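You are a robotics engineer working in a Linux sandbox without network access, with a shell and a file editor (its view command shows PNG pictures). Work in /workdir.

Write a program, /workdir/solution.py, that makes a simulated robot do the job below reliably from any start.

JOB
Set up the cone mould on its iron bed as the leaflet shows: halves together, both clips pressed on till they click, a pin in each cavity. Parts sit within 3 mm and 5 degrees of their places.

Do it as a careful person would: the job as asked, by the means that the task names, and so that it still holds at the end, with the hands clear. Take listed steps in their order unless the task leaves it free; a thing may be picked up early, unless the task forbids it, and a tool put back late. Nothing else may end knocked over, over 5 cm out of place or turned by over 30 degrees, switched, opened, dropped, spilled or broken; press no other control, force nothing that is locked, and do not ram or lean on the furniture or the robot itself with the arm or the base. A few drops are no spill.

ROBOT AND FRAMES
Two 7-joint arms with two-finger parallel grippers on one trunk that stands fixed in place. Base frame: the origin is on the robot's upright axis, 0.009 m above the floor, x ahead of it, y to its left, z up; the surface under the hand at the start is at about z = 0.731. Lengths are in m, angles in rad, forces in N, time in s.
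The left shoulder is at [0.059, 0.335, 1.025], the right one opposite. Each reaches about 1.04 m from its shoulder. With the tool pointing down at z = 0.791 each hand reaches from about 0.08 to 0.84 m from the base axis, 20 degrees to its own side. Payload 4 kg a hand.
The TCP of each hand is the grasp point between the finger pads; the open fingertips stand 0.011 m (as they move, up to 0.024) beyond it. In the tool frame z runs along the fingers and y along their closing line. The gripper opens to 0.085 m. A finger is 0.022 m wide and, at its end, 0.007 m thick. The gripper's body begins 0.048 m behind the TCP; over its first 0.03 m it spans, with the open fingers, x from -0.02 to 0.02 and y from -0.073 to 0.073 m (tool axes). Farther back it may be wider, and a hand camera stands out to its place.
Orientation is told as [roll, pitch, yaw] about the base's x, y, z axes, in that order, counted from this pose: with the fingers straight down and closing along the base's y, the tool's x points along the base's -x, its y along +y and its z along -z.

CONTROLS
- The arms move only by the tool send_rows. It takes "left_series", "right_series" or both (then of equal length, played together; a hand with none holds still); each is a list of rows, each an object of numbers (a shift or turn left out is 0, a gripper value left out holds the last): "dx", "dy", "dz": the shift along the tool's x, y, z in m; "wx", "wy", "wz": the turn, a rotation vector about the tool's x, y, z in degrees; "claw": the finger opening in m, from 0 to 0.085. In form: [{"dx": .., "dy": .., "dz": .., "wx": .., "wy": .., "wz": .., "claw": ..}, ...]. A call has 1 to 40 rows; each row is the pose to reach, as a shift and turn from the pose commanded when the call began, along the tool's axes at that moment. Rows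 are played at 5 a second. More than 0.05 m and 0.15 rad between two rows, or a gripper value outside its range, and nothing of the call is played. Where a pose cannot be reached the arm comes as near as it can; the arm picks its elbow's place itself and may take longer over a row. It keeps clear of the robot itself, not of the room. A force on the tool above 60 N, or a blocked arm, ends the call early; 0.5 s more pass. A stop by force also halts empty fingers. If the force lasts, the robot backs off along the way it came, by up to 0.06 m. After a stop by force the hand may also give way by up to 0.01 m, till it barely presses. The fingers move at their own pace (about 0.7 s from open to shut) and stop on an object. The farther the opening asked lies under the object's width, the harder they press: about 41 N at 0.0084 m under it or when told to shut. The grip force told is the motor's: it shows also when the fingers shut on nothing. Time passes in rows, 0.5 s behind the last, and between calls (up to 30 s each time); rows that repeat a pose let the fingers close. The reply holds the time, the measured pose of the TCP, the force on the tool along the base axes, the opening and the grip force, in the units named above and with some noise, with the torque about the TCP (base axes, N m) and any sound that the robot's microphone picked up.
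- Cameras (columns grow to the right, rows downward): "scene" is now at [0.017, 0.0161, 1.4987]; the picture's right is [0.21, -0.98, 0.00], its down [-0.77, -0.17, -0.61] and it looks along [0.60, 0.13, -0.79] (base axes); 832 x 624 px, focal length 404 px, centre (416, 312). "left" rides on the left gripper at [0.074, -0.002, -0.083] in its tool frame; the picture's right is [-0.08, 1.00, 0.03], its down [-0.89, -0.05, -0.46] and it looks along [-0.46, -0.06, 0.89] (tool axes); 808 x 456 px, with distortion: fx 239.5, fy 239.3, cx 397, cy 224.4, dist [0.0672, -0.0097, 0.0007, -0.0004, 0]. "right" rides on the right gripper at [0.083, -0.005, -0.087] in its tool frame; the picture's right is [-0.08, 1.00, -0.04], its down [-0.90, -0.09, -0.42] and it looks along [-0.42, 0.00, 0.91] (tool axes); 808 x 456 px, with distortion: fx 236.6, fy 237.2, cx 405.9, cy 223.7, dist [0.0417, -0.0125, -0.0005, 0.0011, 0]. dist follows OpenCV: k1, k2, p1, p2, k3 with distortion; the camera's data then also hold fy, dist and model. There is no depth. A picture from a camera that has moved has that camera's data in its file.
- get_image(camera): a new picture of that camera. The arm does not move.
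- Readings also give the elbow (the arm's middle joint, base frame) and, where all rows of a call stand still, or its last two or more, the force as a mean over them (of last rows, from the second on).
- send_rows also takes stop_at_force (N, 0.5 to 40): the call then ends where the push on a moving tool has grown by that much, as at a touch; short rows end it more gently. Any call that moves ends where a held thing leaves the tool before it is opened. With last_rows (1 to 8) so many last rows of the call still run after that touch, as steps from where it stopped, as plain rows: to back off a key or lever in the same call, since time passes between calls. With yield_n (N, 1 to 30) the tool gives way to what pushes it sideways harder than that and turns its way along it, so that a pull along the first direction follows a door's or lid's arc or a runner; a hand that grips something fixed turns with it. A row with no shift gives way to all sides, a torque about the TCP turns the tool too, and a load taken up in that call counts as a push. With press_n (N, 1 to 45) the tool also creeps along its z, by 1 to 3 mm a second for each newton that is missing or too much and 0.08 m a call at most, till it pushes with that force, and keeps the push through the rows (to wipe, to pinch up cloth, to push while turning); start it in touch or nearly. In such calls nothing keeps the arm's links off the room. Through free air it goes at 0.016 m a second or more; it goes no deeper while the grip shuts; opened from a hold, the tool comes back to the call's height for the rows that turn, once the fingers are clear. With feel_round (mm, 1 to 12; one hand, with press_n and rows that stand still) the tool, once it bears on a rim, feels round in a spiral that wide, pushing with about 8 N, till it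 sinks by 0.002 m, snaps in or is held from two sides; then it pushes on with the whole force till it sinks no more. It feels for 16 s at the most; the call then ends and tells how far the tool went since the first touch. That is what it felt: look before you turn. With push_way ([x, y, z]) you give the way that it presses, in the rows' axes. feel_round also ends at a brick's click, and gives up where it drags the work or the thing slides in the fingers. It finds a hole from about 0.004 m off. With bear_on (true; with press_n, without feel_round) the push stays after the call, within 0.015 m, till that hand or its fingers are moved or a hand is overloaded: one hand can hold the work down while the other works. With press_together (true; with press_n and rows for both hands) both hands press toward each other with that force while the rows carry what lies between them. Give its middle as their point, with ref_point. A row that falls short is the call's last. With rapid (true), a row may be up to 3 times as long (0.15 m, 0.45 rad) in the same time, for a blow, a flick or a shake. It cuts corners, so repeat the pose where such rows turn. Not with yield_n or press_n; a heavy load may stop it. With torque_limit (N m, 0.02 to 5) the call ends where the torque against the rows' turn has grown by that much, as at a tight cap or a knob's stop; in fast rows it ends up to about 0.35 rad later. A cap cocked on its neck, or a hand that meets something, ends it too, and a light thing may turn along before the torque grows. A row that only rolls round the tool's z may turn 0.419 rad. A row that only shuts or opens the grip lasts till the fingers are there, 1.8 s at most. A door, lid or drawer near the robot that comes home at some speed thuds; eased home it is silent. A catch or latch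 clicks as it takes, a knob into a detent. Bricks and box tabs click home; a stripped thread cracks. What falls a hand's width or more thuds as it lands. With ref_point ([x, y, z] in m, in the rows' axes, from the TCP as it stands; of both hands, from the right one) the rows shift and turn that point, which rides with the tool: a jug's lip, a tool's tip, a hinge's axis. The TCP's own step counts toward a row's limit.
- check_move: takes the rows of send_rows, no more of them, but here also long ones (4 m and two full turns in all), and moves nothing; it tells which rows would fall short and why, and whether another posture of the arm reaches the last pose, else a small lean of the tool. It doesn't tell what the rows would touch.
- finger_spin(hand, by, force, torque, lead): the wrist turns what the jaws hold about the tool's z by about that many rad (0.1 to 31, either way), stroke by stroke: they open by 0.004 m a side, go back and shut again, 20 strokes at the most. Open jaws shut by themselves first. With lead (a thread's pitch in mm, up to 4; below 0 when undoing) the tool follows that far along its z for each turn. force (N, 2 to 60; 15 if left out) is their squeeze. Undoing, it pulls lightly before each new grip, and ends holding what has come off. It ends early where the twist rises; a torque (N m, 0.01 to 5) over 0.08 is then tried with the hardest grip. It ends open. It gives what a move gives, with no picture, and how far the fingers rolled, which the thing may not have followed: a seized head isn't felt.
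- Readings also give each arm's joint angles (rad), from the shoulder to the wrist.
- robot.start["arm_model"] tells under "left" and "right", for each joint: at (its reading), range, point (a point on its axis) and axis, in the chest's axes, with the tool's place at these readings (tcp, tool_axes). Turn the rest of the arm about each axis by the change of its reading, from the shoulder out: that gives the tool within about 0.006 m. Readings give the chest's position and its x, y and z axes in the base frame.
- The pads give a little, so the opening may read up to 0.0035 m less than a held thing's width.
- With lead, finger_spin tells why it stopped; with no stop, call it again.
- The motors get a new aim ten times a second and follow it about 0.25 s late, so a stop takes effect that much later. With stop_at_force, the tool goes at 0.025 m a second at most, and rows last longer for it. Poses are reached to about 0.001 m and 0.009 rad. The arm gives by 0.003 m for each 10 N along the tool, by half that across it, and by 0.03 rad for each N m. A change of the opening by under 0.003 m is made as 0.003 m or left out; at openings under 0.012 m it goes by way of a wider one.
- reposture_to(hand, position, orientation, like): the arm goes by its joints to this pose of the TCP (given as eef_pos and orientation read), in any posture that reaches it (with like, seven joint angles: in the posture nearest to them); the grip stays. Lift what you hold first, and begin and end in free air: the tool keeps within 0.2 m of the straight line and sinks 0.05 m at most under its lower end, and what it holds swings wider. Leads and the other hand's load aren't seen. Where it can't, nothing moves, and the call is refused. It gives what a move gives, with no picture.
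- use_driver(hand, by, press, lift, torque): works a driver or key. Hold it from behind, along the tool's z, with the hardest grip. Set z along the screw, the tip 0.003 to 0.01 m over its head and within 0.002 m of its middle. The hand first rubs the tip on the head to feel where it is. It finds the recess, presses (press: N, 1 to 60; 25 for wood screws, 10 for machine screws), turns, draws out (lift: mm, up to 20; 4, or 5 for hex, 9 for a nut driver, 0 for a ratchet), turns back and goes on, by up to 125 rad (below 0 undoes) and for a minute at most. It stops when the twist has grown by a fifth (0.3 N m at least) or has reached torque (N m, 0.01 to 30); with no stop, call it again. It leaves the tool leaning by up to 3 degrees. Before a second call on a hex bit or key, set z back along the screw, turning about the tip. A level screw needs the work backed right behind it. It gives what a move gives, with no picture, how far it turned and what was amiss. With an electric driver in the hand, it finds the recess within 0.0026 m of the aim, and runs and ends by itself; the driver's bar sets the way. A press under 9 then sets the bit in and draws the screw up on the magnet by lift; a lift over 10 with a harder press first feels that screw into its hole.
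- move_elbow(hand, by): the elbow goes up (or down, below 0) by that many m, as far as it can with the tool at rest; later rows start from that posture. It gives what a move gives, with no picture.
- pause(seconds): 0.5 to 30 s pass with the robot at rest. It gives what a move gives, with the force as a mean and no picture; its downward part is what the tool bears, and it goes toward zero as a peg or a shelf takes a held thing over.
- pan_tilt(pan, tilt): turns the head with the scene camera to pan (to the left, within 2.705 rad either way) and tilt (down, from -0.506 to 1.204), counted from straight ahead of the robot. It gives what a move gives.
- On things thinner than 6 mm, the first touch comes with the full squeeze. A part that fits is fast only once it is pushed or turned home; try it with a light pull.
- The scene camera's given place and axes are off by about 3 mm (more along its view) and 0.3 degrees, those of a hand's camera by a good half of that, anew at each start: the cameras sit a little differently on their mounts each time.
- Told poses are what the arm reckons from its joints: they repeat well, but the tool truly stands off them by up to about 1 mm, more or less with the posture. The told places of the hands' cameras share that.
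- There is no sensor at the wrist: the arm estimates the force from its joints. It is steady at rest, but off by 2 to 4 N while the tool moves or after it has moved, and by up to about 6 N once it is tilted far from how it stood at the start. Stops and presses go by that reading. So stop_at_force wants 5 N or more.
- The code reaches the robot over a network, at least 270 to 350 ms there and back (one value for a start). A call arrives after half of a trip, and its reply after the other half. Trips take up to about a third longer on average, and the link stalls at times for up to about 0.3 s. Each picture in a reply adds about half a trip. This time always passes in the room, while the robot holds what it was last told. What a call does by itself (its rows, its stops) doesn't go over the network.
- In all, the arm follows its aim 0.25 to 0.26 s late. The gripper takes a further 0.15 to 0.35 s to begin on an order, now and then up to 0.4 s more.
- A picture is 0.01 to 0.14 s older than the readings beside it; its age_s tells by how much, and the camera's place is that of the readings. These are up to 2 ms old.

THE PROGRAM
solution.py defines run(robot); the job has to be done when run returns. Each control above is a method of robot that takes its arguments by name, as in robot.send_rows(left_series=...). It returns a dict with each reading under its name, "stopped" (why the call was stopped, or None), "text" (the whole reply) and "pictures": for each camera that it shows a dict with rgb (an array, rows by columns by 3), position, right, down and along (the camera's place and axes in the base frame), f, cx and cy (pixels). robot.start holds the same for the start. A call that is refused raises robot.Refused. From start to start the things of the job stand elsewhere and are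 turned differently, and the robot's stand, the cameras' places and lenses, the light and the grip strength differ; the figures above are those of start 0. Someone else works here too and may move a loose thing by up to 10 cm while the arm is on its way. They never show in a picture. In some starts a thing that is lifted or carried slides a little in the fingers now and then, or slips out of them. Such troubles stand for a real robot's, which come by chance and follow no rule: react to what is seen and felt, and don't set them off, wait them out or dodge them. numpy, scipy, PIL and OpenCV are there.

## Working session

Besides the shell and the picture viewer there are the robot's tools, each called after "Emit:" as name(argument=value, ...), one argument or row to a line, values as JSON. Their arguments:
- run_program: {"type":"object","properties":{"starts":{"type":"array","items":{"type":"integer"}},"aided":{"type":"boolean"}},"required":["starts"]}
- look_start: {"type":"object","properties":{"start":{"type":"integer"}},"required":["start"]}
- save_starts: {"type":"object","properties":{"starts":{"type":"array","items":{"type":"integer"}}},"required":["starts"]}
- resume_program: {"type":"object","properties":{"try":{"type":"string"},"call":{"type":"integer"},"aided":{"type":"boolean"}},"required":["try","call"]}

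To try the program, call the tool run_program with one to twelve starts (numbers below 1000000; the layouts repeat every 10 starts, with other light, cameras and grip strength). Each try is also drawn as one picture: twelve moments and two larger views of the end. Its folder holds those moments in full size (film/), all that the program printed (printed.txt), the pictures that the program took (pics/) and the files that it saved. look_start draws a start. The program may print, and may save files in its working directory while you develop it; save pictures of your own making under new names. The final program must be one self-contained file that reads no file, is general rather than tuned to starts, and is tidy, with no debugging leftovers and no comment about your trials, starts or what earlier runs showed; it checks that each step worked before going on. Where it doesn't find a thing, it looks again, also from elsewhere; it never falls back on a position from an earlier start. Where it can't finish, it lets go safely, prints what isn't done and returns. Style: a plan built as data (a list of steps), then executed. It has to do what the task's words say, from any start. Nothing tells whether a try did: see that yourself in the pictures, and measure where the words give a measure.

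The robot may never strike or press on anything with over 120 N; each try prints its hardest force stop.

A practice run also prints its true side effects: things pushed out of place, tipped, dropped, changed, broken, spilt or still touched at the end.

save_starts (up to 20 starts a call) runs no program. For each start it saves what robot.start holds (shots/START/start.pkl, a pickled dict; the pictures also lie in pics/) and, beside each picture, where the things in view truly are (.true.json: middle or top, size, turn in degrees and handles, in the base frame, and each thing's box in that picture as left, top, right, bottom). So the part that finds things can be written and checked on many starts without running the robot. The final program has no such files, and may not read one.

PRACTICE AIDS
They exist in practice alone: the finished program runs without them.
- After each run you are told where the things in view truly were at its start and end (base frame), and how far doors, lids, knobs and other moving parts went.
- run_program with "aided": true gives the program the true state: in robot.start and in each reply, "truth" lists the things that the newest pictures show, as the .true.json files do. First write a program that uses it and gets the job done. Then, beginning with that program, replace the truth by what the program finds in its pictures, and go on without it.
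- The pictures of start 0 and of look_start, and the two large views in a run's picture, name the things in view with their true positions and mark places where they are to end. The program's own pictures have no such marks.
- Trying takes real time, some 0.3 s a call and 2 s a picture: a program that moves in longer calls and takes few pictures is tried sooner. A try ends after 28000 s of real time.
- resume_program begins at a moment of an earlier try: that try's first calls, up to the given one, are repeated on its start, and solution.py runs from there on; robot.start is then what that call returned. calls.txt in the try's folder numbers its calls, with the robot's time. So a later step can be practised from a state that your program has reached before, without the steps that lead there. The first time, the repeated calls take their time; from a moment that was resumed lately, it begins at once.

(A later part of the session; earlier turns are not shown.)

```bash
cd /workdir && cat src/00_head.py src/10_shapes.py src/20_vision.py
```

```text
"""Set up the cone mould on its iron bed: dark half, pale half, two clips, four pins.

The parts are found by matching their shapes to pictures, grips and arm postures are chosen against
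a height map of the bench, and the job is a list of steps, each with a check that it has worked.
Lengths are in metres, poses are 4 x 4 matrices in the base frame, turns are in degrees.
"""
import copy
import itertools
from collections import Counter
from collections.abc import Callable
from dataclasses import dataclass, field, replace
from functools import cached_property, partial

import cv2
import numpy as np
from scipy import ndimage
from scipy.spatial import ConvexHull, cKDTree
from scipy.spatial.transform import Rotation

MM = 0.001
HANDS = ("left", "right")
X, Y, Z = np.eye(3)
WIDE_OPEN = 0.085


class Setback(Exception):
    """A step did not go as planned; it may be tried again after a new look."""


class NoWay(Setback):
    """An arm cannot get where it is to go; the call has moved nothing."""


# ---------------------------------------------------------------------------------------------
# Poses
# ---------------------------------------------------------------------------------------------

def norm(v):
    return np.linalg.norm(v, axis=-1)


def unit(v):
    return np.asarray(v) / np.maximum(norm(v), 1e-12)[..., None]


def frame(position=(0, 0, 0), axes=np.eye(3)):
    pose = np.eye(4)
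    pose[:3, :3], pose[:3, 3] = axes, position
    return pose


def shift(x=0.0, y=0.0, z=0.0):
    return frame((x, y, z))


def turn(axis, degrees):
    return frame(axes=cv2.Rodrigues(unit(axis) * np.radians(degrees))[0])


def nudge(six):
    """The pose made of a shift and a rotation vector."""
    return frame(six[:3], cv2.Rodrigues(np.array(six[3:6], float))[0])


def nudges(sixes):
    poses = np.tile(np.eye(4), (len(sixes), 1, 1))
    poses[:, :3, 3], poses[:, :3, :3] = sixes[:, :3], Rotation.from_rotvec(sixes[:, 3:6]).as_matrix()
    return poses


def enlarge(factor):
    return frame(axes=factor * np.eye(3))


def inverse(pose):
    return np.linalg.inv(pose)


def about(point, motion):
    """The motion, carried out about a point instead of the origin."""
    return frame(point) @ motion @ frame(-np.asarray(point))


def apply(pose, points):
    return np.asarray(points) @ pose[:3, :3].T + pose[:3, 3]


def apply_each(poses, points):
    return np.asarray(points) @ poses[:, :3, :3].transpose(0, 2, 1) + poses[:, None, :3, 3]


def heading(v):
    return np.degrees(np.arctan2(v[1], v[0]))


def angle(a, b):
    return np.degrees(np.arccos(np.clip(unit(a) @ unit(b), -1, 1)))


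def rotvec(axes):
    return Rotation.from_matrix(axes).as_rotvec()


def unspun(pose, like):
    """The pose, turned about its own z until it is as near as it can be to another."""
    step = inverse(pose) @ like
    return pose @ turn(Z, heading((step[0, 0] + step[1, 1], step[1, 0] - step[0, 1])))


def blend(a, b, share):
    """The pose that lies this share of the way from a to b."""
    step = inverse(a) @ b
    return a @ nudge(share * np.r_[step[:3, 3], rotvec(step[:3, :3])])


# ---------------------------------------------------------------------------------------------
# Shapes. Sizes are in mm for a kit of nominal size; each part's z points up once it is mounted,
# and its x runs along the mould. The bed's y points at its back fence, from the parting plane.
# ---------------------------------------------------------------------------------------------

HALF_LENGTH, HALF_THICK, HALF_HEIGHT = 170.0, 20.0, 46.0
CAVITIES = (-46.5, -15.5, 15.5, 46.5)
CLIP_SEATS = (-74.0, 74.0)
CLIP_SPAN, CLIP_WIDTH, CLIP_BACK = 45.0, 16.0, 2.4
PIN_HANDLE, PIN_COLLAR = 15.4, 25.2
PLATE, RAIL, FENCE = 10.0, 19.3, 21.5


def box(xs, ys, zs):
    return np.array(list(itertools.product(xs, ys, zs)), float)


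def ring(radius, z, count=24):
    a = np.linspace(0, 2 * np.pi, count, endpoint=False)
    return np.c_[radius * np.cos(a), radius * np.sin(a), np.full(count, z)]


def level(outline, z):
    return np.c_[outline, np.full(len(outline), z)]


def prism(outline, z0, z1):
    return np.vstack([level(outline, z0), level(outline, z1)])


def chain(points):
    return list(zip(points[:-1], points[1:]))


def loop(points):
    return list(zip(points, np.roll(points, -1, axis=0)))


def prism_edges(outline, z0, z1):
    low, high = level(outline, z0), level(outline, z1)
    return loop(low) + loop(high) + list(zip(low, high))


def mirrored(outline):
    return [(-x, y) for x, y in reversed(outline)]


def spread(edges, spacing):
    """Evenly spaced points on the edges, and the edge's direction at each."""
    edges = np.asarray(edges).reshape(-1, 2, 3)
    along = edges[:, 1] - edges[:, 0]
    ends = np.cumsum(norm(along))
    stations = np.arange(spacing / 2, ends[-1], spacing)
    which = np.searchsorted(ends, stations)
    ways = unit(along[which])
    return edges[which, 1] - ways * (ends[which] - stations)[:, None], ways


class Shape:
    """A solid made of convex pieces, with the edges that show in a picture.

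    A round solid has no fixed edges: the outlines of its pieces are used."""

    def __init__(self, pieces, edges=None, size=1.0):
        self.pieces = [np.asarray(piece, float) * size * MM for piece in pieces]
        self.edges = None if edges is None else np.asarray(edges, float) * size * MM
        self.faces = [np.unique(ConvexHull(piece).equations.round(7), axis=0) for piece in self.pieces]
        self.corners = np.vstack(self.pieces)
        self.middle = (self.corners.min(0) + self.corners.max(0)) / 2
        self.radius = norm(self.corners - self.middle).max()

    def hides(self, points, eye, grow=-0.2 * MM):
        """Whether the solid lies between each point and the eye."""
        hidden = np.zeros(len(points), bool)
        for faces in self.faces:
            height = points @ faces[:, :3].T + faces[:, 3] - grow
            rate = (eye - points) @ faces[:, :3].T
            crossing = -height / np.where(np.abs(rate) < 1e-12, 1e-12, rate)
            enter = np.where(rate <= -1e-12, crossing, 0).max(1)
            leave = np.where(rate > -1e-12, crossing, 1).min(1)
            hidden |= np.maximum(enter, 0) < leave
        return hidden

    def outline(self, eye):
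        way = unit(self.middle - eye)
        across = np.linalg.svd(way[None])[2][1:]
        edges = []
        for piece in self.pieces:
            flat = (piece - eye) @ across.T / ((piece - eye) @ way)[:, None]
            edges += loop(piece[cv2.convexHull(flat.astype(np.float32), returnPoints=False)[:, 0]])
        return edges

    def seen_edges(self, eye, spacing):
        points, ways = spread(self.outline(eye) if self.edges is None else self.edges, spacing)
        shown = ~self.hides(points, eye)
        return points[shown], ways[shown]

    @cached_property
    def skin(self):
        """Points all over the solid."""
        edges = [edge for piece in self.pieces for face in ConvexHull(piece).simplices for edge in loop(piece[face])]
        points = np.vstack([self.corners, spread(edges, 4 * MM)[0]])
        return points[np.unique(np.rint(points / (2.5 * MM)), axis=0, return_index=True)[1]]

    def depth(self, points):
        """About how far the points lie outside the solid; below zero inside."""
        return np.min([(points @ faces[:, :3].T + faces[:, 3]).max(-1) for faces in self.faces], axis=0)


def half_shape(size, dowels):
    end, side, top = HALF_LENGTH / 2, HALF_THICK / 2, HALF_HEIGHT
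    arc = np.linspace(np.pi, 0, 9)

    def rim(radius, z):
        notches = [(x + radius * np.cos(a), radius * np.sin(a) - side) for x in CAVITIES for a in arc]
        return level([(end, -side), (end, side), (-end, side), (-end, -side)] + notches, z)

    upper, lower = rim(11.0, top), rim(3.5, 0)
    uprights = [0, 1, 2, 3] + [4 + len(arc) * i + j for i in range(4) for j in (0, len(arc) - 1)]
    edges = loop(upper) + loop(lower) + [(lower[i], upper[i]) for i in uprights]
    pieces = [box((-end, end), (-side, side), (0, top))]
    if dowels:
        pieces += [box((x - 2.7, x + 2.7), (-side - 8.5, -side), (20.3, 25.7)) for x in CLIP_SEATS]
    return Shape(pieces, edges, size)


def clip_shape(size):
    inner, outer, back, knee, foot = 20.4, 22.4, CLIP_BACK, -23.7, -30.0
    leg = [(outer, back), (outer, knee), (inner, knee), (inner, back)]
    flare = [(outer, knee), (25.8, foot), (23.7, foot), (inner, knee)]
    bridge = [(outer, back), (outer, 0), (-outer, 0), (-outer, back)]
    side = [(outer, back)] + flare + [(inner, 0)]
    order, faces = [2, 0, 1], (-CLIP_WIDTH / 2, CLIP_WIDTH / 2)
    pieces = [prism(o, *faces)[:, order] for o in (bridge, leg, flare, mirrored(leg), mirrored(flare))]
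    return Shape(pieces, np.array(prism_edges(side + mirrored(side), *faces))[..., order], size)


def pin_shape(size):
    profiles = [[(6.2, 27.2), (6.2, 26.9)], [(6.2, 26.9), (7.2, 25), (6.7, 3.3)], [(PIN_COLLAR / 2, 3.3), (PIN_COLLAR / 2, 0)],
                [(10.3, 0), (9.1, -3.7)], [(2.3, -3.7), (1.5, -40), (0.4, -43.7)]]
    return Shape([np.vstack([ring(r, z) for r, z in profile]) for profile in profiles], None, size)


def bed_shape(size):
    base = [(98.8, -61.7), (98.8, 31.6), (-98.8, 31.6), (-98.8, -61.7)]
    rail = [(86.2, 30.4), (97, 30.4), (97, -46), (89.6, -46), (86.2, -32.6), (86.2, 20.3)]
    ear = [(98.8, -12), (121.6, -12), (121.6, 11.4), (98.8, 11.4)]
    pieces = [prism(base, 0, PLATE), box((-86.2, 86.2), (20.3, 30.1), (PLATE - 1, FENCE))]
    edges = prism_edges(base, 0, PLATE)
    edges += [((-86.2, y, z), (86.2, y, z)) for y, z in ((20.3, PLATE), (20.3, FENCE), (30.1, FENCE))]
    for rail_side, ear_side in ((rail, ear), (mirrored(rail), mirrored(ear))):
        pieces += [prism(rail_side, PLATE - 1, RAIL), prism(ear_side, 0, 3.8)]
        edges += chain(level(rail_side, PLATE)) + chain(level(rail_side, RAIL)) + chain(level(ear_side, 3.8))
    return Shape(pieces, edges, size)


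def rack_shape(size):
    end = 76.5 / size
    outline = [(17, -end), (17, end), (-17, end), (-17, -end)]
    return Shape([prism(outline, 0, 46), box((-10, 10), (-end - 20, end + 20), (0, 6))], prism_edges(outline, 0, 46), size)


def leaflet_face(across, up):
    """Points on the leaflet's leaning front, which stands on the x axis."""
    return np.array([(x, 0.34 * v, 0.94 * v) for x in across for v in up])


def leaflet_shape(size):
    front = leaflet_face((-200, 200), (0, 268))[[0, 1, 3, 2]]
    return Shape([np.vstack([front, box((-200, 200), (183,), (0,))])], loop(front), size)


def fingertip(opening):
    """How far the fingertips stand beyond the TCP; they swing on a link as the jaws close."""
    return np.sqrt(0.0575 ** 2 - (opening / 2 - 0.0057) ** 2) - 0.033


def pad_shape(opening):
    """The two finger pads in the tool frame, with their straight edges."""
    tip, gap = fingertip(opening) / MM, opening / 2 / MM + 0.2
    root, pieces, edges = tip - 37.4, [], []
    for side in (1, -1):
        face, seam, back = side * gap, side * (gap + 1.55), side * (gap + 6.7)
        pieces.append(box((-11, 11), (face, back), (root, tip)))
        edges += [((x, y, tip - 5), (x, y, root + 2)) for x, y in ((-11, face), (11, seam), (11, back))]
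        edges += [((-6, face, tip), (6, face, tip)), ((11, seam, root), (11, back, root)),
                  ((-11, face, root), (-11, face + 2 * side, root))]
    return Shape(pieces, edges)


def hand_boxes(opening):
    """Boxes (low corner, high corner) around fingers, links and palm, in the tool frame."""
    tip, gap = fingertip(opening) / MM, opening / 2 / MM
    finger = [((-11, gap, tip - 38), (11, gap + 7.5, tip)),
              ((-8, gap + 7, tip - 40), (8, gap + 13, tip - 10)),
              ((-20, gap + 1, tip - 54), (20, gap + 15, tip - 38)),
              ((-14, gap + 7, tip - 62), (14, gap + 32, tip - 42)),
              ((-20, min(gap, 8 + gap / 3), -95), (20, 52 + gap / 2, tip - 54))]
    other = [((low[0], -high[1], low[2]), (high[0], -low[1], high[2])) for low, high in finger]
    palm = [((-31, -40, -95), (31, 40, -63)), ((-38, -42, -142), (38, 42, -90))]
    return np.array(finger + other + palm) * MM


# ---------------------------------------------------------------------------------------------
# Pictures
# ---------------------------------------------------------------------------------------------

def sample(image, pixels, outside=0.0):
    """The image's values at these (column, row) places; pixels has two leading dimensions."""
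    pixels = np.asarray(pixels, np.float32)
    return cv2.remap(image, pixels[..., 0], pixels[..., 1], cv2.INTER_LINEAR,
                     borderMode=cv2.BORDER_CONSTANT, borderValue=outside)


def ramp(value, low, high):
    return np.clip((value - low) / (high - low), 0, 1)


def told_pose(picture):
    axes = np.array([picture["right"], picture["down"], picture["along"]], float).T
    return frame(picture["position"], Rotation.from_matrix(axes).as_matrix())


class View:
    """A picture with its camera, and a mask of what the robot's own body leaves open."""

    def __init__(self, camera, picture, fix=np.eye(4)):
        self.camera = camera
        self.told = told_pose(picture)
        self.pose = self.told @ fix
        self.image = cv2.GaussianBlur(np.asarray(picture["rgb"], np.float32), (0, 0), 0.6)
        self.focal = np.array([picture["f"], picture.get("fy", picture["f"])])
        self.centre = np.array([picture["cx"], picture["cy"]]) - 0.5
        self.dist = np.array(picture.get("dist", np.zeros(5)), float)
        r = np.arange(0, 1.7, 0.02)
        slope = 1 + 3 * self.dist[0] * r ** 2 + 5 * self.dist[1] * r ** 4
        self.rim = r[np.cumprod(slope > 0.6) > 0].max()
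        self.open = np.zeros(self.image.shape[:2], np.uint8)
        self.open[4:-4, 4:-4] = 1
        self.tints = {}

    @property
    def eye(self):
        return self.pose[:3, 3]

    def pixels(self, local, clamp=False):
        """Pixels of points in the camera's frame. What the lens does not cover goes far outside,
        or with clamp only just outside."""
        flat = local[..., :2] / np.maximum(local[..., 2:], 1e-4)
        x, y = flat[..., 0], flat[..., 1]
        full = x * x + y * y
        inside = full < self.rim ** 2
        r2 = np.minimum(full, self.rim ** 2)
        k1, k2, p1, p2, k3 = self.dist
        gain = 1 + r2 * (k1 + r2 * (k2 + r2 * k3))
        bent = np.stack([x * gain + inside * (2 * p1 * x * y + p2 * (r2 + 2 * x * x)),
                         y * gain + inside * (p1 * (r2 + 2 * y * y) + 2 * p2 * x * y)], -1)
        pixels = bent * self.focal + self.centre
        return np.clip(pixels, -2e4, 2e4) if clamp else np.where(inside[..., None], pixels, -1e3)

    def project(self, points, clamp=False):
        return self.pixels(apply(inverse(self.pose), points), clamp)

    def shows(self, pixels):
        height, width = self.open.shape
        spot = np.rint(pixels).astype(int)
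        return self.open[np.clip(spot[..., 1], 0, height - 1), np.clip(spot[..., 0], 0, width - 1)] > 0

    def blank(self, mask, corners, margin):
        """Clear the mask where a convex solid shows."""
        local = apply(inverse(self.pose), corners)
        local = local[local[:, 2] > 0.004]
        if len(local) >= 3:
            hull = cv2.convexHull(np.rint(self.pixels(local, clamp=True)).astype(np.int32))
            cv2.fillConvexPoly(mask, hull, 0)
            cv2.polylines(mask, [hull], True, 0, 2 * margin + 1)

    def learn_tints(self, bench_points):
        """Rate each pixel from 0 to 1 for each material, by its colour against the bare bench."""
        pixels = self.project(bench_points)
        pixels = pixels[self.shows(pixels)]
        colours = sample(self.image, pixels[None])[0] if len(pixels) > 30 else self.image[::9, ::9].reshape(-1, 3)
        warmth = np.log((colours[:, 0] + 8) / (colours[:, 2] + 8))
        bench = np.median(colours[warmth <= np.percentile(warmth, 25) + 0.15], axis=0)
        red, green, blue = cv2.split(np.log((self.image + 8) / (bench + 8)))
        light, reddish, yellowish = (red + green + blue) / 3, red - green, green - blue
        hue, warm = np.degrees(np.arctan2(yellowish, reddish)), red - blue
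        self.tints = {
            "red": ramp(reddish, 0.12, 0.35) * ramp(hue, 32, 20),
            "wood": ramp(warm, 0.13, 0.32) * ramp(hue, -12, 2) * ramp(hue, 98, 85),
            "brass": ramp(warm, 0.2, 0.5) * ramp(hue, 45, 58) * ramp(hue, 100, 88),
            "black": ramp(light, -0.25, -0.75) * ramp(np.hypot(reddish, yellowish), 0.4, 0.25),
            "other": np.maximum(ramp(np.abs(light), 0.2, 0.5), ramp(np.hypot(reddish, yellowish), 0.12, 0.3)),
            "green": green,
            "paper": ramp(light + 1.5 * np.minimum(warm, 0.15), 0.0, 0.5) * ramp(warm, 0.45, 0.3),
        }

    @cached_property
    def slopes(self):
        """Edge strength, capped, as a vector at twice the angle of the edge's normal."""
        smooth = cv2.GaussianBlur(np.log(self.image + 12), (0, 0), 0.7)
        doubled = (((cv2.Sobel(smooth, cv2.CV_32F, 1, 0) + 1j * cv2.Sobel(smooth, cv2.CV_32F, 0, 1)) / 8) ** 2).mean(2)
        doubled /= np.abs(doubled) + 0.05 ** 2
        return cv2.GaussianBlur(np.dstack([doubled.real, doubled.imag]).astype(np.float32), (0, 0), 0.7)

    def nearest_edges(self, pixels, normals, reach):
        """For each pixel, how far along its normal the best edge lies, and how strong that is."""
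        steps = np.arange(-reach - 1, reach + 1.01, 0.5)
        line = pixels[:, None] + steps[:, None] * normals[:, None]
        beside = 1.2 * normals[:, None, ::-1] * (1, -1)
        profile = sum(sample(self.image, line + k * beside) for k in (-1, 0, 1)) / 3
        slope = norm(profile[:, 2:] - profile[:, :-2])
        before, peak, after, steps = slope[:, :-2], slope[:, 1:-1], slope[:, 2:], steps[2:-2]
        merit = np.where((peak >= before) & (peak > after), peak, 0)
        rows, best = np.arange(len(pixels)), (merit * np.exp(-2 * (steps / reach) ** 2)).argmax(1)
        a, b, c = before[rows, best], peak[rows, best], after[rows, best]
        return steps[best] + 0.25 * np.clip((c - a) / np.maximum(2 * b - a - c, 1e-6), -1, 1), merit[rows, best]


@dataclass
class Match:
    """Points on a shape's edges, paired with edges in one picture."""
    points: np.ndarray
    normals: np.ndarray
    found: np.ndarray
    offsets: np.ndarray
    weights: np.ndarray


def match_edges(shape, view, in_camera, reach, screens=()):
    """Pair the shape's visible edges with the picture's. screens are solids that may hide it."""
    eye = inverse(in_camera)[:3, 3]
    spacing = 3 * norm(eye - shape.middle) / view.focal[0]
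    points, ways = shape.seen_edges(eye, spacing)
    pixels = view.pixels(apply(in_camera, points))
    along = view.pixels(apply(in_camera, points + 0.1 * spacing * ways)) - pixels
    keep = view.shows(pixels) & (norm(along) > 0.06) & (norm(along) < 5)
    for solid, pose in screens:
        local = inverse(pose) @ view.pose
        keep[keep] = ~solid.hides(apply(local @ in_camera, points[keep]), local[:3, 3], 0.7 * MM)
    points, pixels, normals = points[keep], pixels[keep], unit(along[keep])[:, ::-1] * (1, -1)
    if not keep.any():
        return Match(points, normals, pixels, np.zeros(0), np.zeros(0))
    offsets, strength = view.nearest_edges(pixels, normals, reach)
    return Match(points, normals, pixels + offsets[:, None] * normals, offsets, np.clip((strength - 3) / 12, 0, 1))


@dataclass
class Fit:
    values: np.ndarray
    support: float
    count: int
    doubt: np.ndarray


def fit_edges(sights, leeway, reaches=(5, 4, 3, 2.5, 2)):
    """Find the values that lay model edges on picture edges.

    Each sight is (shape, view, place, screens), where place(values) is the shape's pose in that
    camera's frame. leeway tells how far from zero each value may be expected to lie."""
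    leeway = np.asarray(leeway, float)
    scaled, identity = np.zeros(len(leeway)), np.eye(len(leeway))
    for reach in reaches:
        slopes, misses, weights = [], [], []
        for shape, view, place, screens in sights:
            pose = place(scaled * leeway)
            match = match_edges(shape, view, pose, reach, screens)
            poses = np.array([pose] + [place((scaled + 1e-3 * step) * leeway) for step in identity])
            miss = ((match.found - view.pixels(apply_each(poses, match.points), True)) * match.normals).sum(-1)
            slopes.append((miss[0] - miss[1:]).T / 1e-3)
            misses.append(miss[0])
            weights.append(match.weights)
        slope, miss, weight = np.vstack(slopes), np.concatenate(misses), np.concatenate(weights)
        step = np.zeros(len(leeway))
        for width in (0.6 * reach, 0.4 * reach, 0.25 * reach):
            trust = weight / (1 + ((miss - slope @ step) / width) ** 2) ** 1.5
            firmness = slope.T @ (slope * trust[:, None]) + identity
            step = np.linalg.solve(firmness, slope.T @ (trust * miss) - scaled)
        scaled = scaled + step
    agreement = np.minimum(2 * weight, 1) * np.exp(-((miss - slope @ step) / 0.9) ** 2)
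    return Fit(scaled * leeway, agreement.sum() / max(len(miss), 1), len(miss),
               np.sqrt(np.diag(inverse(firmness))) * leeway)


NO_EVIDENCE = 0.35


class Evidence:
    """The materials seen in several views. If wary, it leaves out what known things may account for."""

    def __init__(self, views, known=(), wary=True):
        self.views, self.known, self.wary, self.maps = list(views), list(known), wary, {}

    def tint_map(self, view, tint):
        if (view, tint) not in self.maps:
            clear, unlike = np.ones_like(view.open), view.open.copy()
            for thing in self.known:
                for piece in thing.shape.pieces:
                    mask = unlike if self.wary and tint in (*thing.kind.mimics, "other") else clear
                    corners = apply(thing.pose, piece)
                    view.blank(mask, np.vstack([corners, (corners + np.roll(corners, 1, 0)) / 2]), 2)
            values = view.tints[tint] - np.float32(NO_EVIDENCE)
            telling = ((unlike > 0) & ((clear > 0) | (values > 0))).astype(np.float32)
            self.maps[view, tint] = cv2.merge([values * telling, telling])
        return self.maps[view, tint]

    def at(self, tint, points):
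        """From -0.5 (something else) to 1 (this material in every view) for points of shape (n, m, 3)."""
        total = sum(sample(self.tint_map(view, tint), view.project(points)) for view in self.views)
        return total[..., 0] / (total[..., 1] + 0.1 * len(self.views)) / (1 - NO_EVIDENCE)

    def merit(self, probes, poses):
        return sum(weight * self.at(tint, apply_each(poses, points)).mean(1) for tint, weight, points in probes)


def search(merit, spans, tries=1200, kept=16, rounds=7):
    """Good sets of values within plus or minus their spans, best first."""
    chance = np.random.default_rng(0)
    values = chance.uniform(-1, 1, (tries, len(spans)))
    values[0] = 0
    values = values[np.argsort(-merit(values * spans))[:kept]]
    for scatter in np.geomspace(0.2, 0.015, rounds):
        brood = values[:, None] + scatter * chance.normal(size=(kept, 24, len(spans))) * chance.random((kept, 24, len(spans)))
        brood[:, 0] = values
        brood = np.clip(brood, -1.1, 1.1)
        merits = merit(brood.reshape(-1, len(spans)) * spans).reshape(kept, -1)
        values = brood[np.arange(kept), merits.argmax(1)]
    order = np.argsort(-merits.max(1))
    return values[order] * spans, merits.max(1)[order]


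def camera_fix(views, mount):
    """How a hand's camera is off its told mount, from where the wide open pads show in its views."""
    view, pads = copy.copy(views[0]), pad_shape(WIDE_OPEN)
    view.image, view.open = np.mean([each.image for each in views], axis=0), np.ones_like(view.open)
    points, ways = pads.seen_edges(mount[:3, 3], MM)
    points, ways = apply(inverse(mount), points), ways @ mount[:3, :3]
    normals = unit(view.pixels(points + MM * ways) - view.pixels(points))[:, ::-1] * (1, -1)
    grey = cv2.GaussianBlur(np.log(view.image.mean(2) + 8), (0, 0), 1.0)
    slopes = cv2.merge([cv2.Sobel(grey, cv2.CV_32F, 1, 0), cv2.Sobel(grey, cv2.CV_32F, 0, 1)])

    def merit(shifts):
        return np.sqrt(np.abs((sample(slopes, view.pixels(points - shifts[:, None])) * normals).sum(-1))).mean(1)

    rough = frame(search(merit, np.full(3, 6 * MM), tries=5000)[0][0])
    fit = fit_edges([(pads, view, lambda v: inverse(mount @ rough @ nudge(v)), ())], [MM] * 3 + [0.001] * 3, (2.5, 2, 1.5))
    return rough @ nudge(fit.values)
```

```bash
cd /workdir && cat src/30_arm.py; cat /tmp/bash_jobs.1000/159edcbf9749/rc; ps aux | grep cover | head
```

```text
# ---------------------------------------------------------------------------------------------
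# The robot
# ---------------------------------------------------------------------------------------------

DOWN = frame(axes=np.diag([-1.0, 1.0, -1.0]))


def zyz_angles(axes, bend):
    """Angles of three joints about z, y and z that give these axes; bend is the middle one's sign."""
    return np.stack([np.arctan2(bend * axes[:, 1, 2], bend * axes[:, 0, 2]),
                     bend * np.arccos(np.clip(axes[:, 2, 2], -1, 1)),
                     np.arctan2(bend * axes[:, 2, 1], -bend * axes[:, 2, 0])], 1)


class Arm:
    """Kinematics of one arm. Every method takes a stack of postures or poses."""

    def __init__(self, model, chest):
        self.range = np.array(model["range"])
        self.points = apply(chest, model["point"])
        self.axes = unit(np.array(model["axis"]) @ chest[:3, :3].T)
        self.tool = chest @ frame(model["tcp"], Rotation.from_matrix(np.transpose(model["tool_axes"])).as_matrix())
        self.tool, self.points, self.axes = (a[0] for a in self.forward(-np.array([model["at"]])))
        self.signs = np.sign((self.axes * [Z, Y, Z, Y, Z, Y, Z]).sum(1))
        self.shoulder = self.points[1]
        self.upper, self.fore, self.hand = norm(np.diff([*self.points[1::2], self.tool[:3, 3]], axis=0))

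    def forward(self, joints):
        """Tool poses, and a point on each joint's axis with that axis."""
        moved = np.tile(np.eye(4), (len(joints), 1, 1))
        points, axes = [], []
        for point, axis, by in zip(self.points, self.axes, np.transpose(joints)):
            points.append(moved[:, :3, :3] @ point + moved[:, :3, 3])
            axes.append(moved[:, :3, :3] @ axis)
            spin = np.zeros((4, 4))
            spin[:3, :3] = [[0, -axis[2], axis[1]], [axis[2], 0, -axis[0]], [-axis[1], axis[0], 0]]
            spin[:3, 3] = -spin[:3, :3] @ point
            by = by[:, None, None]
            moved = moved @ (np.eye(4) + np.sin(by) * spin + (1 - np.cos(by)) * (spin @ spin))
        return moved @ self.tool, np.stack(points, 1), np.stack(axes, 1)

    def settle(self, joints, poses, rounds=4):
        """The nearest postures that reach the poses, and whether they do."""
        for last in np.arange(rounds + 1) == rounds:
            tools, points, axes = self.forward(joints)
            error = np.c_[poses[:, :3, 3] - tools[:, :3, 3],
                          0.3 * rotvec(poses[:, :3, :3] @ tools[:, :3, :3].transpose(0, 2, 1))]
            if last:
                return joints, norm(error) < MM
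            rates = np.concatenate([np.cross(axes, tools[:, None, :3, 3] - points), 0.3 * axes], 2)
            pull = np.linalg.solve(rates.transpose(0, 2, 1) @ rates + 1e-4 * np.eye(6), error[..., None])
            joints = joints + np.clip((rates @ pull)[..., 0], -0.5, 0.5)

    def postures(self, poses, swivel, bend):
        """Postures for the poses, with the elbow swung out from upright by swivel and the wrist bent
        one way or the other, and whether each one reaches its pose."""
        wrist = poses[:, :3, 3] - self.hand * poses[:, :3, 2] - self.shoulder
        out, span = unit(wrist), np.clip(norm(wrist), 0.2, self.upper + self.fore - 0.002)
        up = unit(Z - out * out[:, 2:])
        lean = np.radians(swivel)[:, None] * np.sign(self.shoulder[1])
        up = up * np.cos(lean) + np.cross(up, out) * np.sin(lean)
        along = (span ** 2 + self.upper ** 2 - self.fore ** 2) / (2 * span)
        elbow = out * along[:, None] + up * np.sqrt(self.upper ** 2 - along ** 2)[:, None]
        upper, fore, hinge = unit(elbow), unit(out * span[:, None] - elbow), np.cross(up, out)
        upper_axes, fore_axes = (np.stack([np.cross(hinge, v), hinge, v], 2) for v in (upper, fore))
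        ahead = np.where(upper[:, 0] > -0.6 * np.abs(upper[:, 1]), 1, -1)
        at_wrist = fore_axes.transpose(0, 2, 1) @ poses[:, :3, :3] @ self.tool[:3, :3].T
        joints = np.c_[zyz_angles(upper_axes, ahead), np.arccos((upper * fore).sum(1)), zyz_angles(at_wrist, bend)]
        return self.settle(joints * self.signs, poses)

    def room(self, joints):
        """How far each posture stays from the joints' ends."""
        return np.minimum(joints - self.range[:, 0], self.range[:, 1] - joints).min(-1)

    def balls(self, joints):
        """Centres and radii of balls that enclose the links, down to the gripper's body."""
        tools, points, _ = self.forward(joints)
        knots = [points[:, 1], points[:, 3], points[:, 5], tools[:, :3, 3] - 0.125 * tools[:, :3, 2]]
        centres, radii = [], []
        for (a, b), count, ends in zip(chain(knots), (9, 8, 7), ((0.06, 0.07), (0.07, 0.055), (0.055, 0.044))):
            centres.append(np.linspace(a, b, count, axis=1))
            radii.append(np.linspace(*ends, count))
        return np.concatenate(centres, 1), np.concatenate(radii)


class Body:
    """The robot's controls in terms of poses, and its pictures with its own body masked out."""

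    def __init__(self, robot):
        self.robot, self.state = robot, dict(robot.start)
        chest = frame(self.state["chest position"], np.transpose(self.state["chest axes"]))
        self.arms = {hand: Arm(self.state["arm_model"][hand], chest) for hand in HANDS}
        self.aims = {hand: self.pose(hand) for hand in HANDS}
        self.mounts = {hand: inverse(self.pose(hand)) @ told_pose(self.state["pictures"][hand]) for hand in HANDS}
        self.fixes = {camera: np.eye(4) for camera in (*HANDS, "scene")}
        self.unsure, self.clicks = set(), 0

    def pose(self, hand):
        axes = Rotation.from_euler("xyz", self.state[hand + "_orientation"]).as_matrix()
        return frame(self.state[hand + "_eef_pos"], axes) @ DOWN

    def joints(self, hand):
        return np.array(self.state[hand + "_joint angles"])

    def opening(self, hand):
        return float(np.clip(self.state[hand + "_width"], 0, 0.086))

    def force(self, hand):
        return np.array(self.state[hand + "_contact_force"])

    def call(self, control, **arguments):
        try:
            reply = getattr(self.robot, control)(**arguments)
        except self.robot.Refused as refusal:
            raise NoWay(f"{control} was refused: {refusal}") from refusal
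        self.state.update(reply)
        self.clicks += any(sound in str(reply.get("heard")) for sound in ("snap", "click"))
        return reply

    def rows(self, hand, poses, opening=None):
        rows = []
        for pose in poses:
            step = inverse(self.aims[hand]) @ pose
            values = np.r_[step[:3, 3], np.degrees(rotvec(step[:3, :3]))].tolist()
            rows.append(dict(zip(("dx", "dy", "dz", "wx", "wy", "wz"), values)))
            if opening is not None:
                rows[-1]["claw"] = float(np.clip(opening, 0, WIDE_OPEN))
        return rows

    def glide(self, hand, *goals, stride=0.03, opening=None, dwell=1, **options):
        """Move straight from goal to goal. Returns why the move was stopped, if it was."""
        poses = []
        for a, b in chain([self.aims[hand], *goals]):
            step = inverse(a) @ b
            count = int(max(norm(step[:3, 3]) / stride, norm(rotvec(step[:3, :3])) / 0.13)) + 1
            poses += [blend(a, b, (i + 1) / count) for i in range(count)]
        poses += poses[-1:] * dwell
        for first in range(0, len(poses), 40):
            batch = poses[first:first + 40]
            stopped = self.call("send_rows", **{hand + "_series": self.rows(hand, batch, opening)}, **options)["stopped"]
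            self.aims[hand] = batch[-1]
            at_ease = norm(self.force(hand)) < 7
            astray = at_ease and norm((batch[-1] - self.pose(hand))[:3, 3]) > 6 * MM
            if stopped or astray or (at_ease and hand in self.unsure):
                self.aims[hand] = self.pose(hand)
                self.unsure.discard(hand)
            if stopped:
                self.unsure.add(hand)
                return stopped
        return None

    def jaws(self, hand, opening):
        """Set the jaws and return the opening that they come to."""
        self.glide(hand, self.aims[hand], opening=opening, dwell=2)
        return self.opening(hand)

    def press(self, hand, force):
        """Push along the fingers with a force; the aim creeps on by an unknown length."""
        self.glide(hand, self.aims[hand], press_n=force, dwell=4)
        self.unsure.add(hand)

    def swing(self, hand, joints):
        """Go to a posture by the joints."""
        pose = self.arms[hand].forward([joints])[0][0]
        angles = Rotation.from_matrix((pose @ DOWN)[:3, :3]).as_euler("xyz")
        stopped = self.call("reposture_to", hand=hand, position=pose[:3, 3].tolist(), orientation=angles.tolist(),
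                            like=np.asarray(joints).tolist())["stopped"]
        self.aims[hand] = self.pose(hand) if stopped else pose
        (self.unsure.add if stopped else self.unsure.discard)(hand)
        return stopped

    def camera_box(self, hand):
        """Corners of a box around the hand's camera and its bracket, in the tool frame."""
        x, y, z = self.mounts[hand][:3, 3]
        return np.array([(0.03, y - 0.052, z - 0.04), (x + 0.024, y + 0.052, z + 0.01)])

    def look(self, camera):
        return self.view(camera, self.call("get_image", camera=camera)["pictures"][camera])

    def view(self, camera, picture):
        view = View(camera, picture, self.fixes[camera])
        ball = unit(np.vstack([ring(1, z, 12) for z in (-2, -0.6, 0, 0.6, 2)]))
        for hand in HANDS:
            boxes = list(hand_boxes(self.opening(hand)))
            centres, radii = self.arms[hand].balls([self.joints(hand)])
            links = [centre + 1.25 * radius * ball for centre, radius in zip(centres[0], radii)]
            if hand == camera:
                links = links[:-8]
            else:
                boxes.append(self.camera_box(hand))
            for low, high in boxes:
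                view.blank(view.open, apply(self.pose(hand), box(*np.linspace(low, high, 3).T)), 5 if hand == camera else 4)
            for a, b in chain(links):
                view.blank(view.open, np.vstack([a, b]), 2)
        return view


agent     4626  0.0  0.0   4320  2624 ?        S    11:52   0:00 grep covercat: /tmp/bash_jobs.1000/159edcbf9749/rc: No such file or directory
```

```bash
cd /workdir && cat src/40_bench.py
```

```text
# ---------------------------------------------------------------------------------------------
# What is on the bench
# ---------------------------------------------------------------------------------------------

@dataclass(eq=False)
class Kind:
    """A sort of thing: its shape, where which material shows (probes) and where it has ended (halo),
    the materials that it may be taken for (mimics), the ways it can rest on a level top, and the turns
    about its heart that keep its outline (twins)."""
    name: str
    shape: Shape
    probes: list = field(default_factory=list)
    mimics: tuple = ()
    rests: list = field(default_factory=list)
    twins: list = field(default_factory=list)
    heart: np.ndarray = None
    halo: list = field(default_factory=list)

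    def __post_init__(self):
        self.heart = self.shape.middle if self.heart is None else self.heart
        self.twins = [np.eye(4)] + [about(self.heart, twin) for twin in self.twins]
        rests = [rest @ frame(-self.heart) for rest in self.rests]
        self.rests = [shift(z=-apply(rest, self.shape.corners)[:, 2].min()) @ rest for rest in rests]


def make_kinds(size):
    mm = size * MM
    upright, over = np.eye(4), turn(X, 180)
    wood = box(np.linspace(-82, 82, 12), (-7, 8), (3, 43)) * mm
    around = np.vstack([box(np.linspace(-78, 78, 7), (-17, 17), (5, 23, 41)), box(np.linspace(-78, 78, 7), (-5, 5), (-7, 53)),
                        box((-92, 92), (-5, 5), (5, 23, 41))]) * mm
    bend = [(21.4, 1.4), (21.4, -8), (21.4, -17), (23.5, -27), (8, 1.4)]
    halves = {name: Kind(name, half_shape(size, dowels), [("wood", 1, wood)], mimics,
                         [upright, turn(X, -90), turn(Y, 90)],
                         [turn(axis, 180) for axis in (X, Y, Z)], Z * HALF_HEIGHT / 2 * mm, [("wood", -0.6, around)])
              for name, dowels, mimics in (("dark half", True, ("wood", "brass", "red", "black")),
                                           ("pale half", False, ("wood", "brass")))}
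    return halves | {
        "clip": Kind("clip", clip_shape(size), [("red", 1, prism(bend + mirrored(bend), -6, 6)[:, [2, 0, 1]] * mm)],
                     ("red", "wood"), [turn(Y, 90), over, upright, turn(X, 85)], [], -Z * 10 * mm),
        "pin": Kind("pin", pin_shape(size),
                    [("brass", 0.5, np.vstack([ring(11, 1, 10), ring(8, -3, 6)]) * mm),
                     ("black", 0.5, np.vstack([ring(5.5, z, 6) for z in (12, 18, 24)]) * mm)],
                    ("brass", "black", "wood"), [turn(Y, 103), over, turn(Y, 74.5)], [], np.zeros(3)),
        "rack": Kind("rack", rack_shape(size), [("wood", 1, box((-15, 15), np.linspace(-73, 73, 8), (3, 43)) * mm)],
                     ("wood", "brass", "red"), [upright]),
        "bed": Kind("bed", bed_shape(size), mimics=("black",)),
    }


@dataclass(eq=False)
class Thing:
    """A thing at a pose. quality tells how well the pictures bear it out, proof by how many edge points."""
    kind: Kind
    pose: np.ndarray
    quality: float = 1.0
    resting: bool = True
    proof: float = 0.0

    @property
    def shape(self):
        return self.kind.shape

    @property
    def place(self):
        return apply(self.pose, self.kind.heart)

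    def depth(self, points):
        return self.shape.depth(apply(inverse(self.pose), points))


RESTING = np.array([4 * MM, 4 * MM, 0.4 * MM, 0.004, 0.004, 0.1])
FREE = np.array([4 * MM, 4 * MM, 4 * MM, 0.1, 0.1, 0.1])
GOOD_ENOUGH, CONVINCING = 0.3, 0.41


def refine(thing, evidence, leeway, axes=np.eye(3), reaches=(5, 3.5, 2.5, 2)):
    """The thing with its edges laid on the pictures; it shifts and turns along the axes by about leeway."""
    pivot = frame(thing.place, axes)
    onward = inverse(pivot) @ thing.pose
    screens = [(other.shape, other.pose) for other in evidence.known]
    views = [view for view in evidence.views if view.shows(view.project(apply(thing.pose, thing.shape.corners))).any()]
    if not views:
        return Thing(thing.kind, thing.pose, 0.0, thing.resting)
    sights = [(thing.shape, view, lambda v, eye=inverse(view.pose) @ pivot: eye @ nudge(v) @ onward, screens)
              for view in views]
    fit = fit_edges(sights, leeway, reaches)
    pose = pivot @ nudge(fit.values) @ onward
    colour = ramp(evidence.merit(thing.kind.probes, pose[None])[0], -0.1, 0.35) if thing.kind.probes else 1.0
    return Thing(thing.kind, pose, fit.support * colour * fit.count / (fit.count + 10), thing.resting,
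                 (fit.support - 0.15) * fit.count)


def polish(thing, evidence, leeway, axes=np.eye(3)):
    """Like refine, but first tries all poses within the leeway, so that no nearer edge can mislead it."""
    pivot = frame(thing.place, axes)
    onward = inverse(pivot) @ thing.pose
    screens = [(other.shape, other.pose) for other in evidence.known]
    matches = [(view, match_edges(thing.shape, view, inverse(view.pose) @ thing.pose, 1, screens)) for view in evidence.views]
    matches = [(view, match) for view, match in matches if len(match.points) > 5]
    if not matches:
        return Thing(thing.kind, thing.pose, 0.0, thing.resting)

    def merit(values):
        poses, total = pivot @ nudges(values) @ onward, []
        for view, match in matches:
            some = slice(None, None, len(match.points) // 150 + 1)
            doubled = (match.normals[some] @ (1, 1j)) ** 2
            slopes = sample(view.slopes, view.project(apply_each(poses, match.points[some])))
            total.append(slopes[..., 0] * doubled.real + slopes[..., 1] * doubled.imag)
        return (np.maximum(np.hstack(total), 0).mean(1) + 0.3 * evidence.merit(thing.kind.probes, poses)
                - 0.01 * norm(values / leeway) ** 2)

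    best = search(merit, np.asarray(leeway), tries=1000, kept=8, rounds=8)[0][0]
    return refine(Thing(thing.kind, pivot @ nudge(best) @ onward, 0.0, thing.resting), evidence, np.asarray(leeway) / 4,
                  axes, (2.5, 2, 2))


def hunt(guess, evidence, spans, leeway, axes=np.eye(3), tries=1200, expected=False):
    """The best pose for a thing within the spans (shifts and turns along the axes) around a guess.

    Where the thing is expected at the guess, another pose has to be clearly better to be believed."""
    kind, pivot = guess.kind, frame(guess.place, axes)
    onward = inverse(pivot) @ guess.pose
    values, merits = search(lambda v: evidence.merit(kind.probes + kind.halo, pivot @ nudges(v) @ onward), np.array(spans), tries)
    best, tried = replace(guess, quality=0.0), []
    for pose in (pivot @ nudges(values) @ onward)[merits > max(0.1, 0.75 * merits[0])]:
        corners = apply(pose, kind.shape.corners)
        if len(tried) < 3 and all(tree.query(corners)[0].max() > 10 * MM for tree in tried):
            tried.append(cKDTree(corners))
            found = max((refine(replace(guess, pose=pose @ twin), evidence, leeway, axes)
                         for twin in kind.twins[:1 if expected else None]), key=lambda thing: thing.proof)
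            best = max(best, found, key=lambda thing: thing.quality)
    if best.quality > 0.15:
        best = max(best, polish(best, evidence, leeway, axes), key=lambda thing: thing.quality)
    if expected:
        there = polish(guess, evidence, leeway, axes)
        return best if best.quality > there.quality + 0.08 else there
    return best


def grid(xs, ys, z):
    x, y = np.meshgrid(xs, ys, indexing="ij")
    return np.stack([x, y, np.full_like(x, z)], -1)


def bench_height(views):
    """The height at which the grain of the bench agrees between the views."""
    grains = []
    for view in views:
        grey = np.log(view.image.mean(2) + 8)
        grains.append(np.clip(grey - cv2.GaussianBlur(grey, (0, 0), 4), -0.04, 0.04) * view.open)

    def agreement(z):
        points = grid(np.arange(0.3, 0.8, 0.003), np.arange(-0.4, 0.4, 0.008), z)
        layers = np.array([sample(grain, view.project(points)) for view, grain in zip(views, grains)])
        return (layers.sum(0) ** 2 - (layers ** 2).sum(0)).sum()

    return max(np.arange(0.68, 0.80, 0.002), key=agreement)


def edge_directions(image, shown):
    """Edge strength, capped, as a vector at twice the edge's angle."""
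    grey = np.log(image + 8)
    slope = (cv2.Sobel(grey, cv2.CV_32F, 0, 1) + 1j * cv2.Sobel(grey, cv2.CV_32F, 1, 0)) / 8
    doubled = slope ** 2 / (np.abs(slope) ** 2 + 0.04 ** 2) * ndimage.binary_erosion(shown, iterations=2)
    return np.dstack([doubled.real, doubled.imag]).astype(np.float32)


def fit_bed(views, pose, size, screens=(), reaches=(6, 4, 3, 2.5, 2)):
    """The bed's pose, the size of the kit and the quality of the match."""
    def moved(v):
        return pose @ shift(*v[:3]) @ turn(Z, v[3])

    shape = bed_shape(size)
    fit = fit_edges([(shape, view, lambda v, eye=inverse(view.pose): eye @ moved(v) @ enlarge(1 + v[4]), screens)
                     for view in views], (4 * MM, 4 * MM, 3 * MM, 3, 0.04), reaches)
    return moved(fit.values), size * (1 + fit.values[4]), fit.support


def find_bed(views, z):
    """Slide the outline of the bed over top views of the bench, then fit the best places."""
    cell = 0.002
    points = grid(np.arange(0.2, 1.1, cell), np.arange(-0.6, 0.6, cell), z + (PLATE + FENCE) / 2 * MM)
    edges, seen = 0, 1
    for view in views:
        pixels = view.project(points)
        edges = edges + edge_directions(sample(view.image, pixels).mean(2), view.shows(pixels))
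        seen = seen + view.shows(pixels)
    edges = cv2.GaussianBlur((edges / seen[..., None]).astype(np.float32), (0, 0), 1.0)
    half, leads = 70, []
    for size in (0.92, 0.98, 1.04):
        outline, ways = bed_shape(size).seen_edges(np.array([0, 0, 0.5]), cell)
        weights = np.where(np.abs(ways[:, 0]) > 0.7, 1.0, 2.0) * (np.abs(ways[:, 2]) < 0.5)
        for yaw in range(0, 360, 4):
            spots = np.rint(apply(turn(Z, yaw), outline)[:, :2] / cell).astype(int) + half
            doubled = -np.exp(2j * np.radians(heading(ways.T) + yaw)) * weights / weights.sum()
            stencil = np.zeros((2 * half + 1, 2 * half + 1, 2), np.float32)
            np.add.at(stencil, tuple(spots.T), np.c_[doubled.real, doubled.imag])
            _, merit, _, (column, row) = cv2.minMaxLoc(cv2.matchTemplate(edges, stencil, cv2.TM_CCORR))
            leads.append((merit, shift(*points[row + half, column + half, :2], z) @ turn(Z, yaw), size))
    leads.sort(key=lambda lead: -lead[0])
    return max((fit_bed(views, pose, size) for _, pose, size in leads[:10]), key=lambda found: found[2])


def agree_on_bed(views, pose, size, pivots):
    """The bed's pose and size, with a small turn of each camera about its pivot that makes the views agree."""
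    cameras, shape = list(pivots), bed_shape(size)

    def moved(v):
        return pose @ shift(*v[:3]) @ turn(Z, v[3])

    def swivel(v, camera):
        return about(pivots[camera], nudge(np.r_[0, 0, 0, v[5:].reshape(-1, 3)[cameras.index(camera)]]))

    def in_camera(v, i):
        sag = frame(v[5:].reshape(-1, 3)[len(cameras) + i])
        return inverse(sag @ views[i].pose @ swivel(v, views[i].camera)) @ moved(v) @ enlarge(1 + v[4])

    leeway = [3 * MM] * 3 + [2, 0.03] + [0.003] * 3 * len(cameras) + [0.4 * MM] * 3 * len(views)
    fit = fit_edges([(shape, view, partial(in_camera, i=i), ()) for i, view in enumerate(views)], leeway)
    return moved(fit.values), size * (1 + fit.values[4]), {camera: swivel(fit.values, camera) for camera in cameras}


def find_leaflet(views, bed):
    """The standing card behind the bed: paper inside its border, something else outside."""
    evidence = Evidence(views)

    def border(margin):
        across, up = np.linspace(-200 - margin, 200 + margin, 11), np.linspace(-margin, 268 + margin, 8)
        return np.vstack([leaflet_face(across, up[[0, -1]]), leaflet_face(across[[0, -1]], up)]) * MM

    pose, size = bed @ shift(y=0.16), 1.0
    for margin, spans in ((25, (0.2, 0.14, 0.4, 0.15)), (10, (0.04, 0.04, 0.15, 0.1)), (4, (0.015, 0.015, 0.05, 0.05))):
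        probes = [("paper", 1, border(-margin)), ("paper", -1, border(margin))]

        def merit(values):
            poses = pose @ nudges(values)
            poses[:, :3, :3] *= size + values[:, 6, None, None]
            return evidence.merit(probes, poses)

        values, merits = search(merit, np.insert(spans, 2, (0, 0, 0)), tries=2000, kept=8)
        pose, size = pose @ nudge(values[0]), size + values[0, 6]
    return Thing(Kind("leaflet", leaflet_shape(size), mimics=("wood", "brass", "red", "black")), pose, merits[0])


class Bench:
    """The bench as last seen: its top and bounds, the fixed things, the parts by their seats, the loose parts."""

    def __init__(self, pose, size):
        self.size, self.kinds = size, make_kinds(size)
        self.bed = Thing(self.kinds["bed"], pose)
        self.fixed, self.mounted, self.loose = [self.bed], {}, []
        self.left, self.right, self.front, self.back = -0.5, 0.45, -0.3, 0.3
        self.clutter = np.zeros((0, 3))

    @property
    def z(self):
        return self.bed.pose[2, 3]

    def things(self, *without):
        return [thing for thing in (*self.fixed, *self.mounted.values(), *self.loose) if thing not in without]

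    def along(self, x=0.0, y=0.0, z=0.0):
        """A shift along the bed's axes."""
        return frame(self.bed.pose[:3, :3] @ (x, y, z))

    def top(self, cell, height=0.0, inset=0.0):
        """Points over the part of the bench where the kit may lie."""
        return apply(self.bed.pose, grid(np.arange(self.left + inset, self.right, cell),
                                         np.arange(self.front + inset, self.back - inset, cell), height))

    def tint(self, view):
        """Rate the view's colours against the bare bench. What shows against the walls tells nothing."""
        points = self.top(0.012).reshape(-1, 3)
        beyond = np.ones_like(view.open)
        view.blank(beyond, self.top(0.012, inset=0.015).reshape(-1, 3), 0)
        for thing in self.fixed:
            local = inverse(thing.pose)
            points = points[~thing.shape.hides(apply(local, points), apply(local, view.eye), 5 * MM)]
        view.learn_tints(points)
        for tint in ("red", "wood", "brass"):
            np.minimum(view.tints[tint], NO_EVIDENCE, out=view.tints[tint], where=beyond > 0)
        return view

    def find_bounds(self, view):
        """Find the side wall, the back wall and the front edge, where the bench's colour ends."""
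        def border(axis, steps, others):
            points = grid(steps, others, 0) if axis == 0 else grid(others, steps, 0).transpose(1, 0, 2)
            pixels = view.project(apply(self.bed.pose, points))
            colours, shown = np.log(sample(view.image, pixels) + 8), view.shows(pixels)
            both = shown[4:] & shown[:-4]
            change = (np.clip((colours[:-4] - colours[4:])[..., 2], -0.5, 0.5) * both).sum(1) / (both.sum(1) + 8)
            first = np.argmax(change > 0.6 * change.max())
            return steps[first + change[first:first + 5].argmax() + 2]

        self.left = border(0, np.arange(-0.4, -0.9, -0.004), np.arange(-0.25, 0.3, 0.005))
        self.back = border(1, np.arange(0.25, 0.5, 0.004), np.arange(self.left + 0.02, self.left + 0.3, 0.002))
        self.front = border(1, np.arange(-0.2, -0.6, -0.004), np.arange(-0.35, 0.35, 0.005))

    def leads(self, kind, evidence):
        """Places where the kind's materials show side by side in the views, most promising first."""
        large = kind.shape.radius > 0.06
        layers = np.array([self.top(0.004, height, 0.015) for height in np.arange(0.012, 0.04 if large else 0.09, 0.011)])
        shown = [ndimage.gaussian_filter(np.maximum([evidence.at(tint, layer) for layer in layers], 0) ** 2,
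                                         (0, 1, 1) * np.array(3.0 if large else 1.3)) for tint, _, _ in kind.probes]
        values = shown[0] * (0.05 + ndimage.maximum_filter(shown[-1], (3, 9, 9)))
        values[1:] *= 0.7
        peaks = (values == ndimage.maximum_filter(values, (15, 7, 7))) & (values > 0.0002)
        return layers[peaks][np.argsort(-values[peaks])][:16]

    def find(self, kind, count, views, known):
        """Up to count things of this kind that are not among the known ones."""
        def doubt(thing):
            return -thing.quality - 0.05 * thing.resting

        evidence, found, spare = Evidence(views, known), [], []
        leads = self.leads(kind, evidence)
        usual, others = [(kind.rests[0], 0)], [(rest, 0) for rest in kind.rests[1:]]
        propped = [(rest, 0.4) for rest in kind.rests] + [(kind.rests[0], 2.6)]
        for lies in [usual] if kind.name == "rack" else [usual, others + propped]:
            for lead in leads:
                if len(found) == count or any(thing.depth(lead) < (4 if thing in found else -3) * MM for thing in evidence.known):
                    continue
                guesses = [self.hunt_at(kind, lead, *lie, evidence) for lie in lies]
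                guesses = sorted((thing for thing in guesses if self.can_be(thing, evidence.known)), key=doubt)
                if guesses and guesses[0].quality > 0.55:
                    found.append(guesses[0])
                    evidence = Evidence(views, known + found)
                else:
                    spare += guesses
        for thing in sorted(spare, key=doubt):
            if len(found) < count and thing.quality > CONVINCING and self.can_be(thing, known + found):
                found.append(thing)
        return found

    def hunt_at(self, kind, lead, rest, tilt, evidence):
        """The best match near a lead: resting on the bench, or propped up and tilted by up to tilt (rad)."""
        span = 0.012 if kind.name == "pin" else 0.9 * kind.shape.radius
        guess = Thing(kind, shift(*lead[:2], self.z) @ rest, resting=not tilt)
        if not tilt:
            return hunt(guess, evidence, (span, span, 0, 0, 0, np.pi), RESTING)
        guess.pose[2, 3] += max(0.015, lead[2] - guess.place[2])
        return hunt(guess, evidence, (min(span, 0.05), min(span, 0.05), 0.018, tilt, tilt, np.pi), FREE, tries=4000)

    def can_be(self, thing, others):
        """Whether the thing has room where it seems to be, and something there holds it up."""
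        inside = apply(thing.pose, np.vstack([points for _, _, points in thing.kind.probes]))
        if inside[:, 2].min() < self.z - 3 * MM or max(np.mean(other.depth(inside) < 0) for other in others) > 0.2:
            return False
        skin = apply(thing.pose, thing.shape.skin)
        if min(other.depth(skin).min() for other in others) < 3 * MM:
            return True
        feet = (skin[skin[:, 2] < self.z + 4 * MM] - thing.place)[:, :2].astype(np.float32) / MM
        return len(feet) > 2 and cv2.pointPolygonTest(cv2.convexHull(feet), (0, 0), True) > -4

    def lightness(self, half, views):
        """How light a half's wood is against the bench, which is what tells the two apart."""
        points = apply(half.pose, half.kind.probes[0][2])
        values = [sample(view.tints["green"], pixels[None])[0][view.shows(pixels)]
                  for view in views for pixels in [view.project(points)]]
        return np.median(np.concatenate(values))

    def find_clutter(self, views):
        """Mark whatever else stands to the right of the bed, as posts too tall to be passed over."""
        points = apply(self.bed.pose, grid(np.arange(0.15, self.right + 0.25, 0.003), np.arange(self.front + 0.03, self.back, 0.003), 0.004))
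        shown = ndimage.gaussian_filter(Evidence(views, self.things()).at("other", points), 1.5) > 0.45
        self.clutter = points[shown] + 0.17 * Z
```

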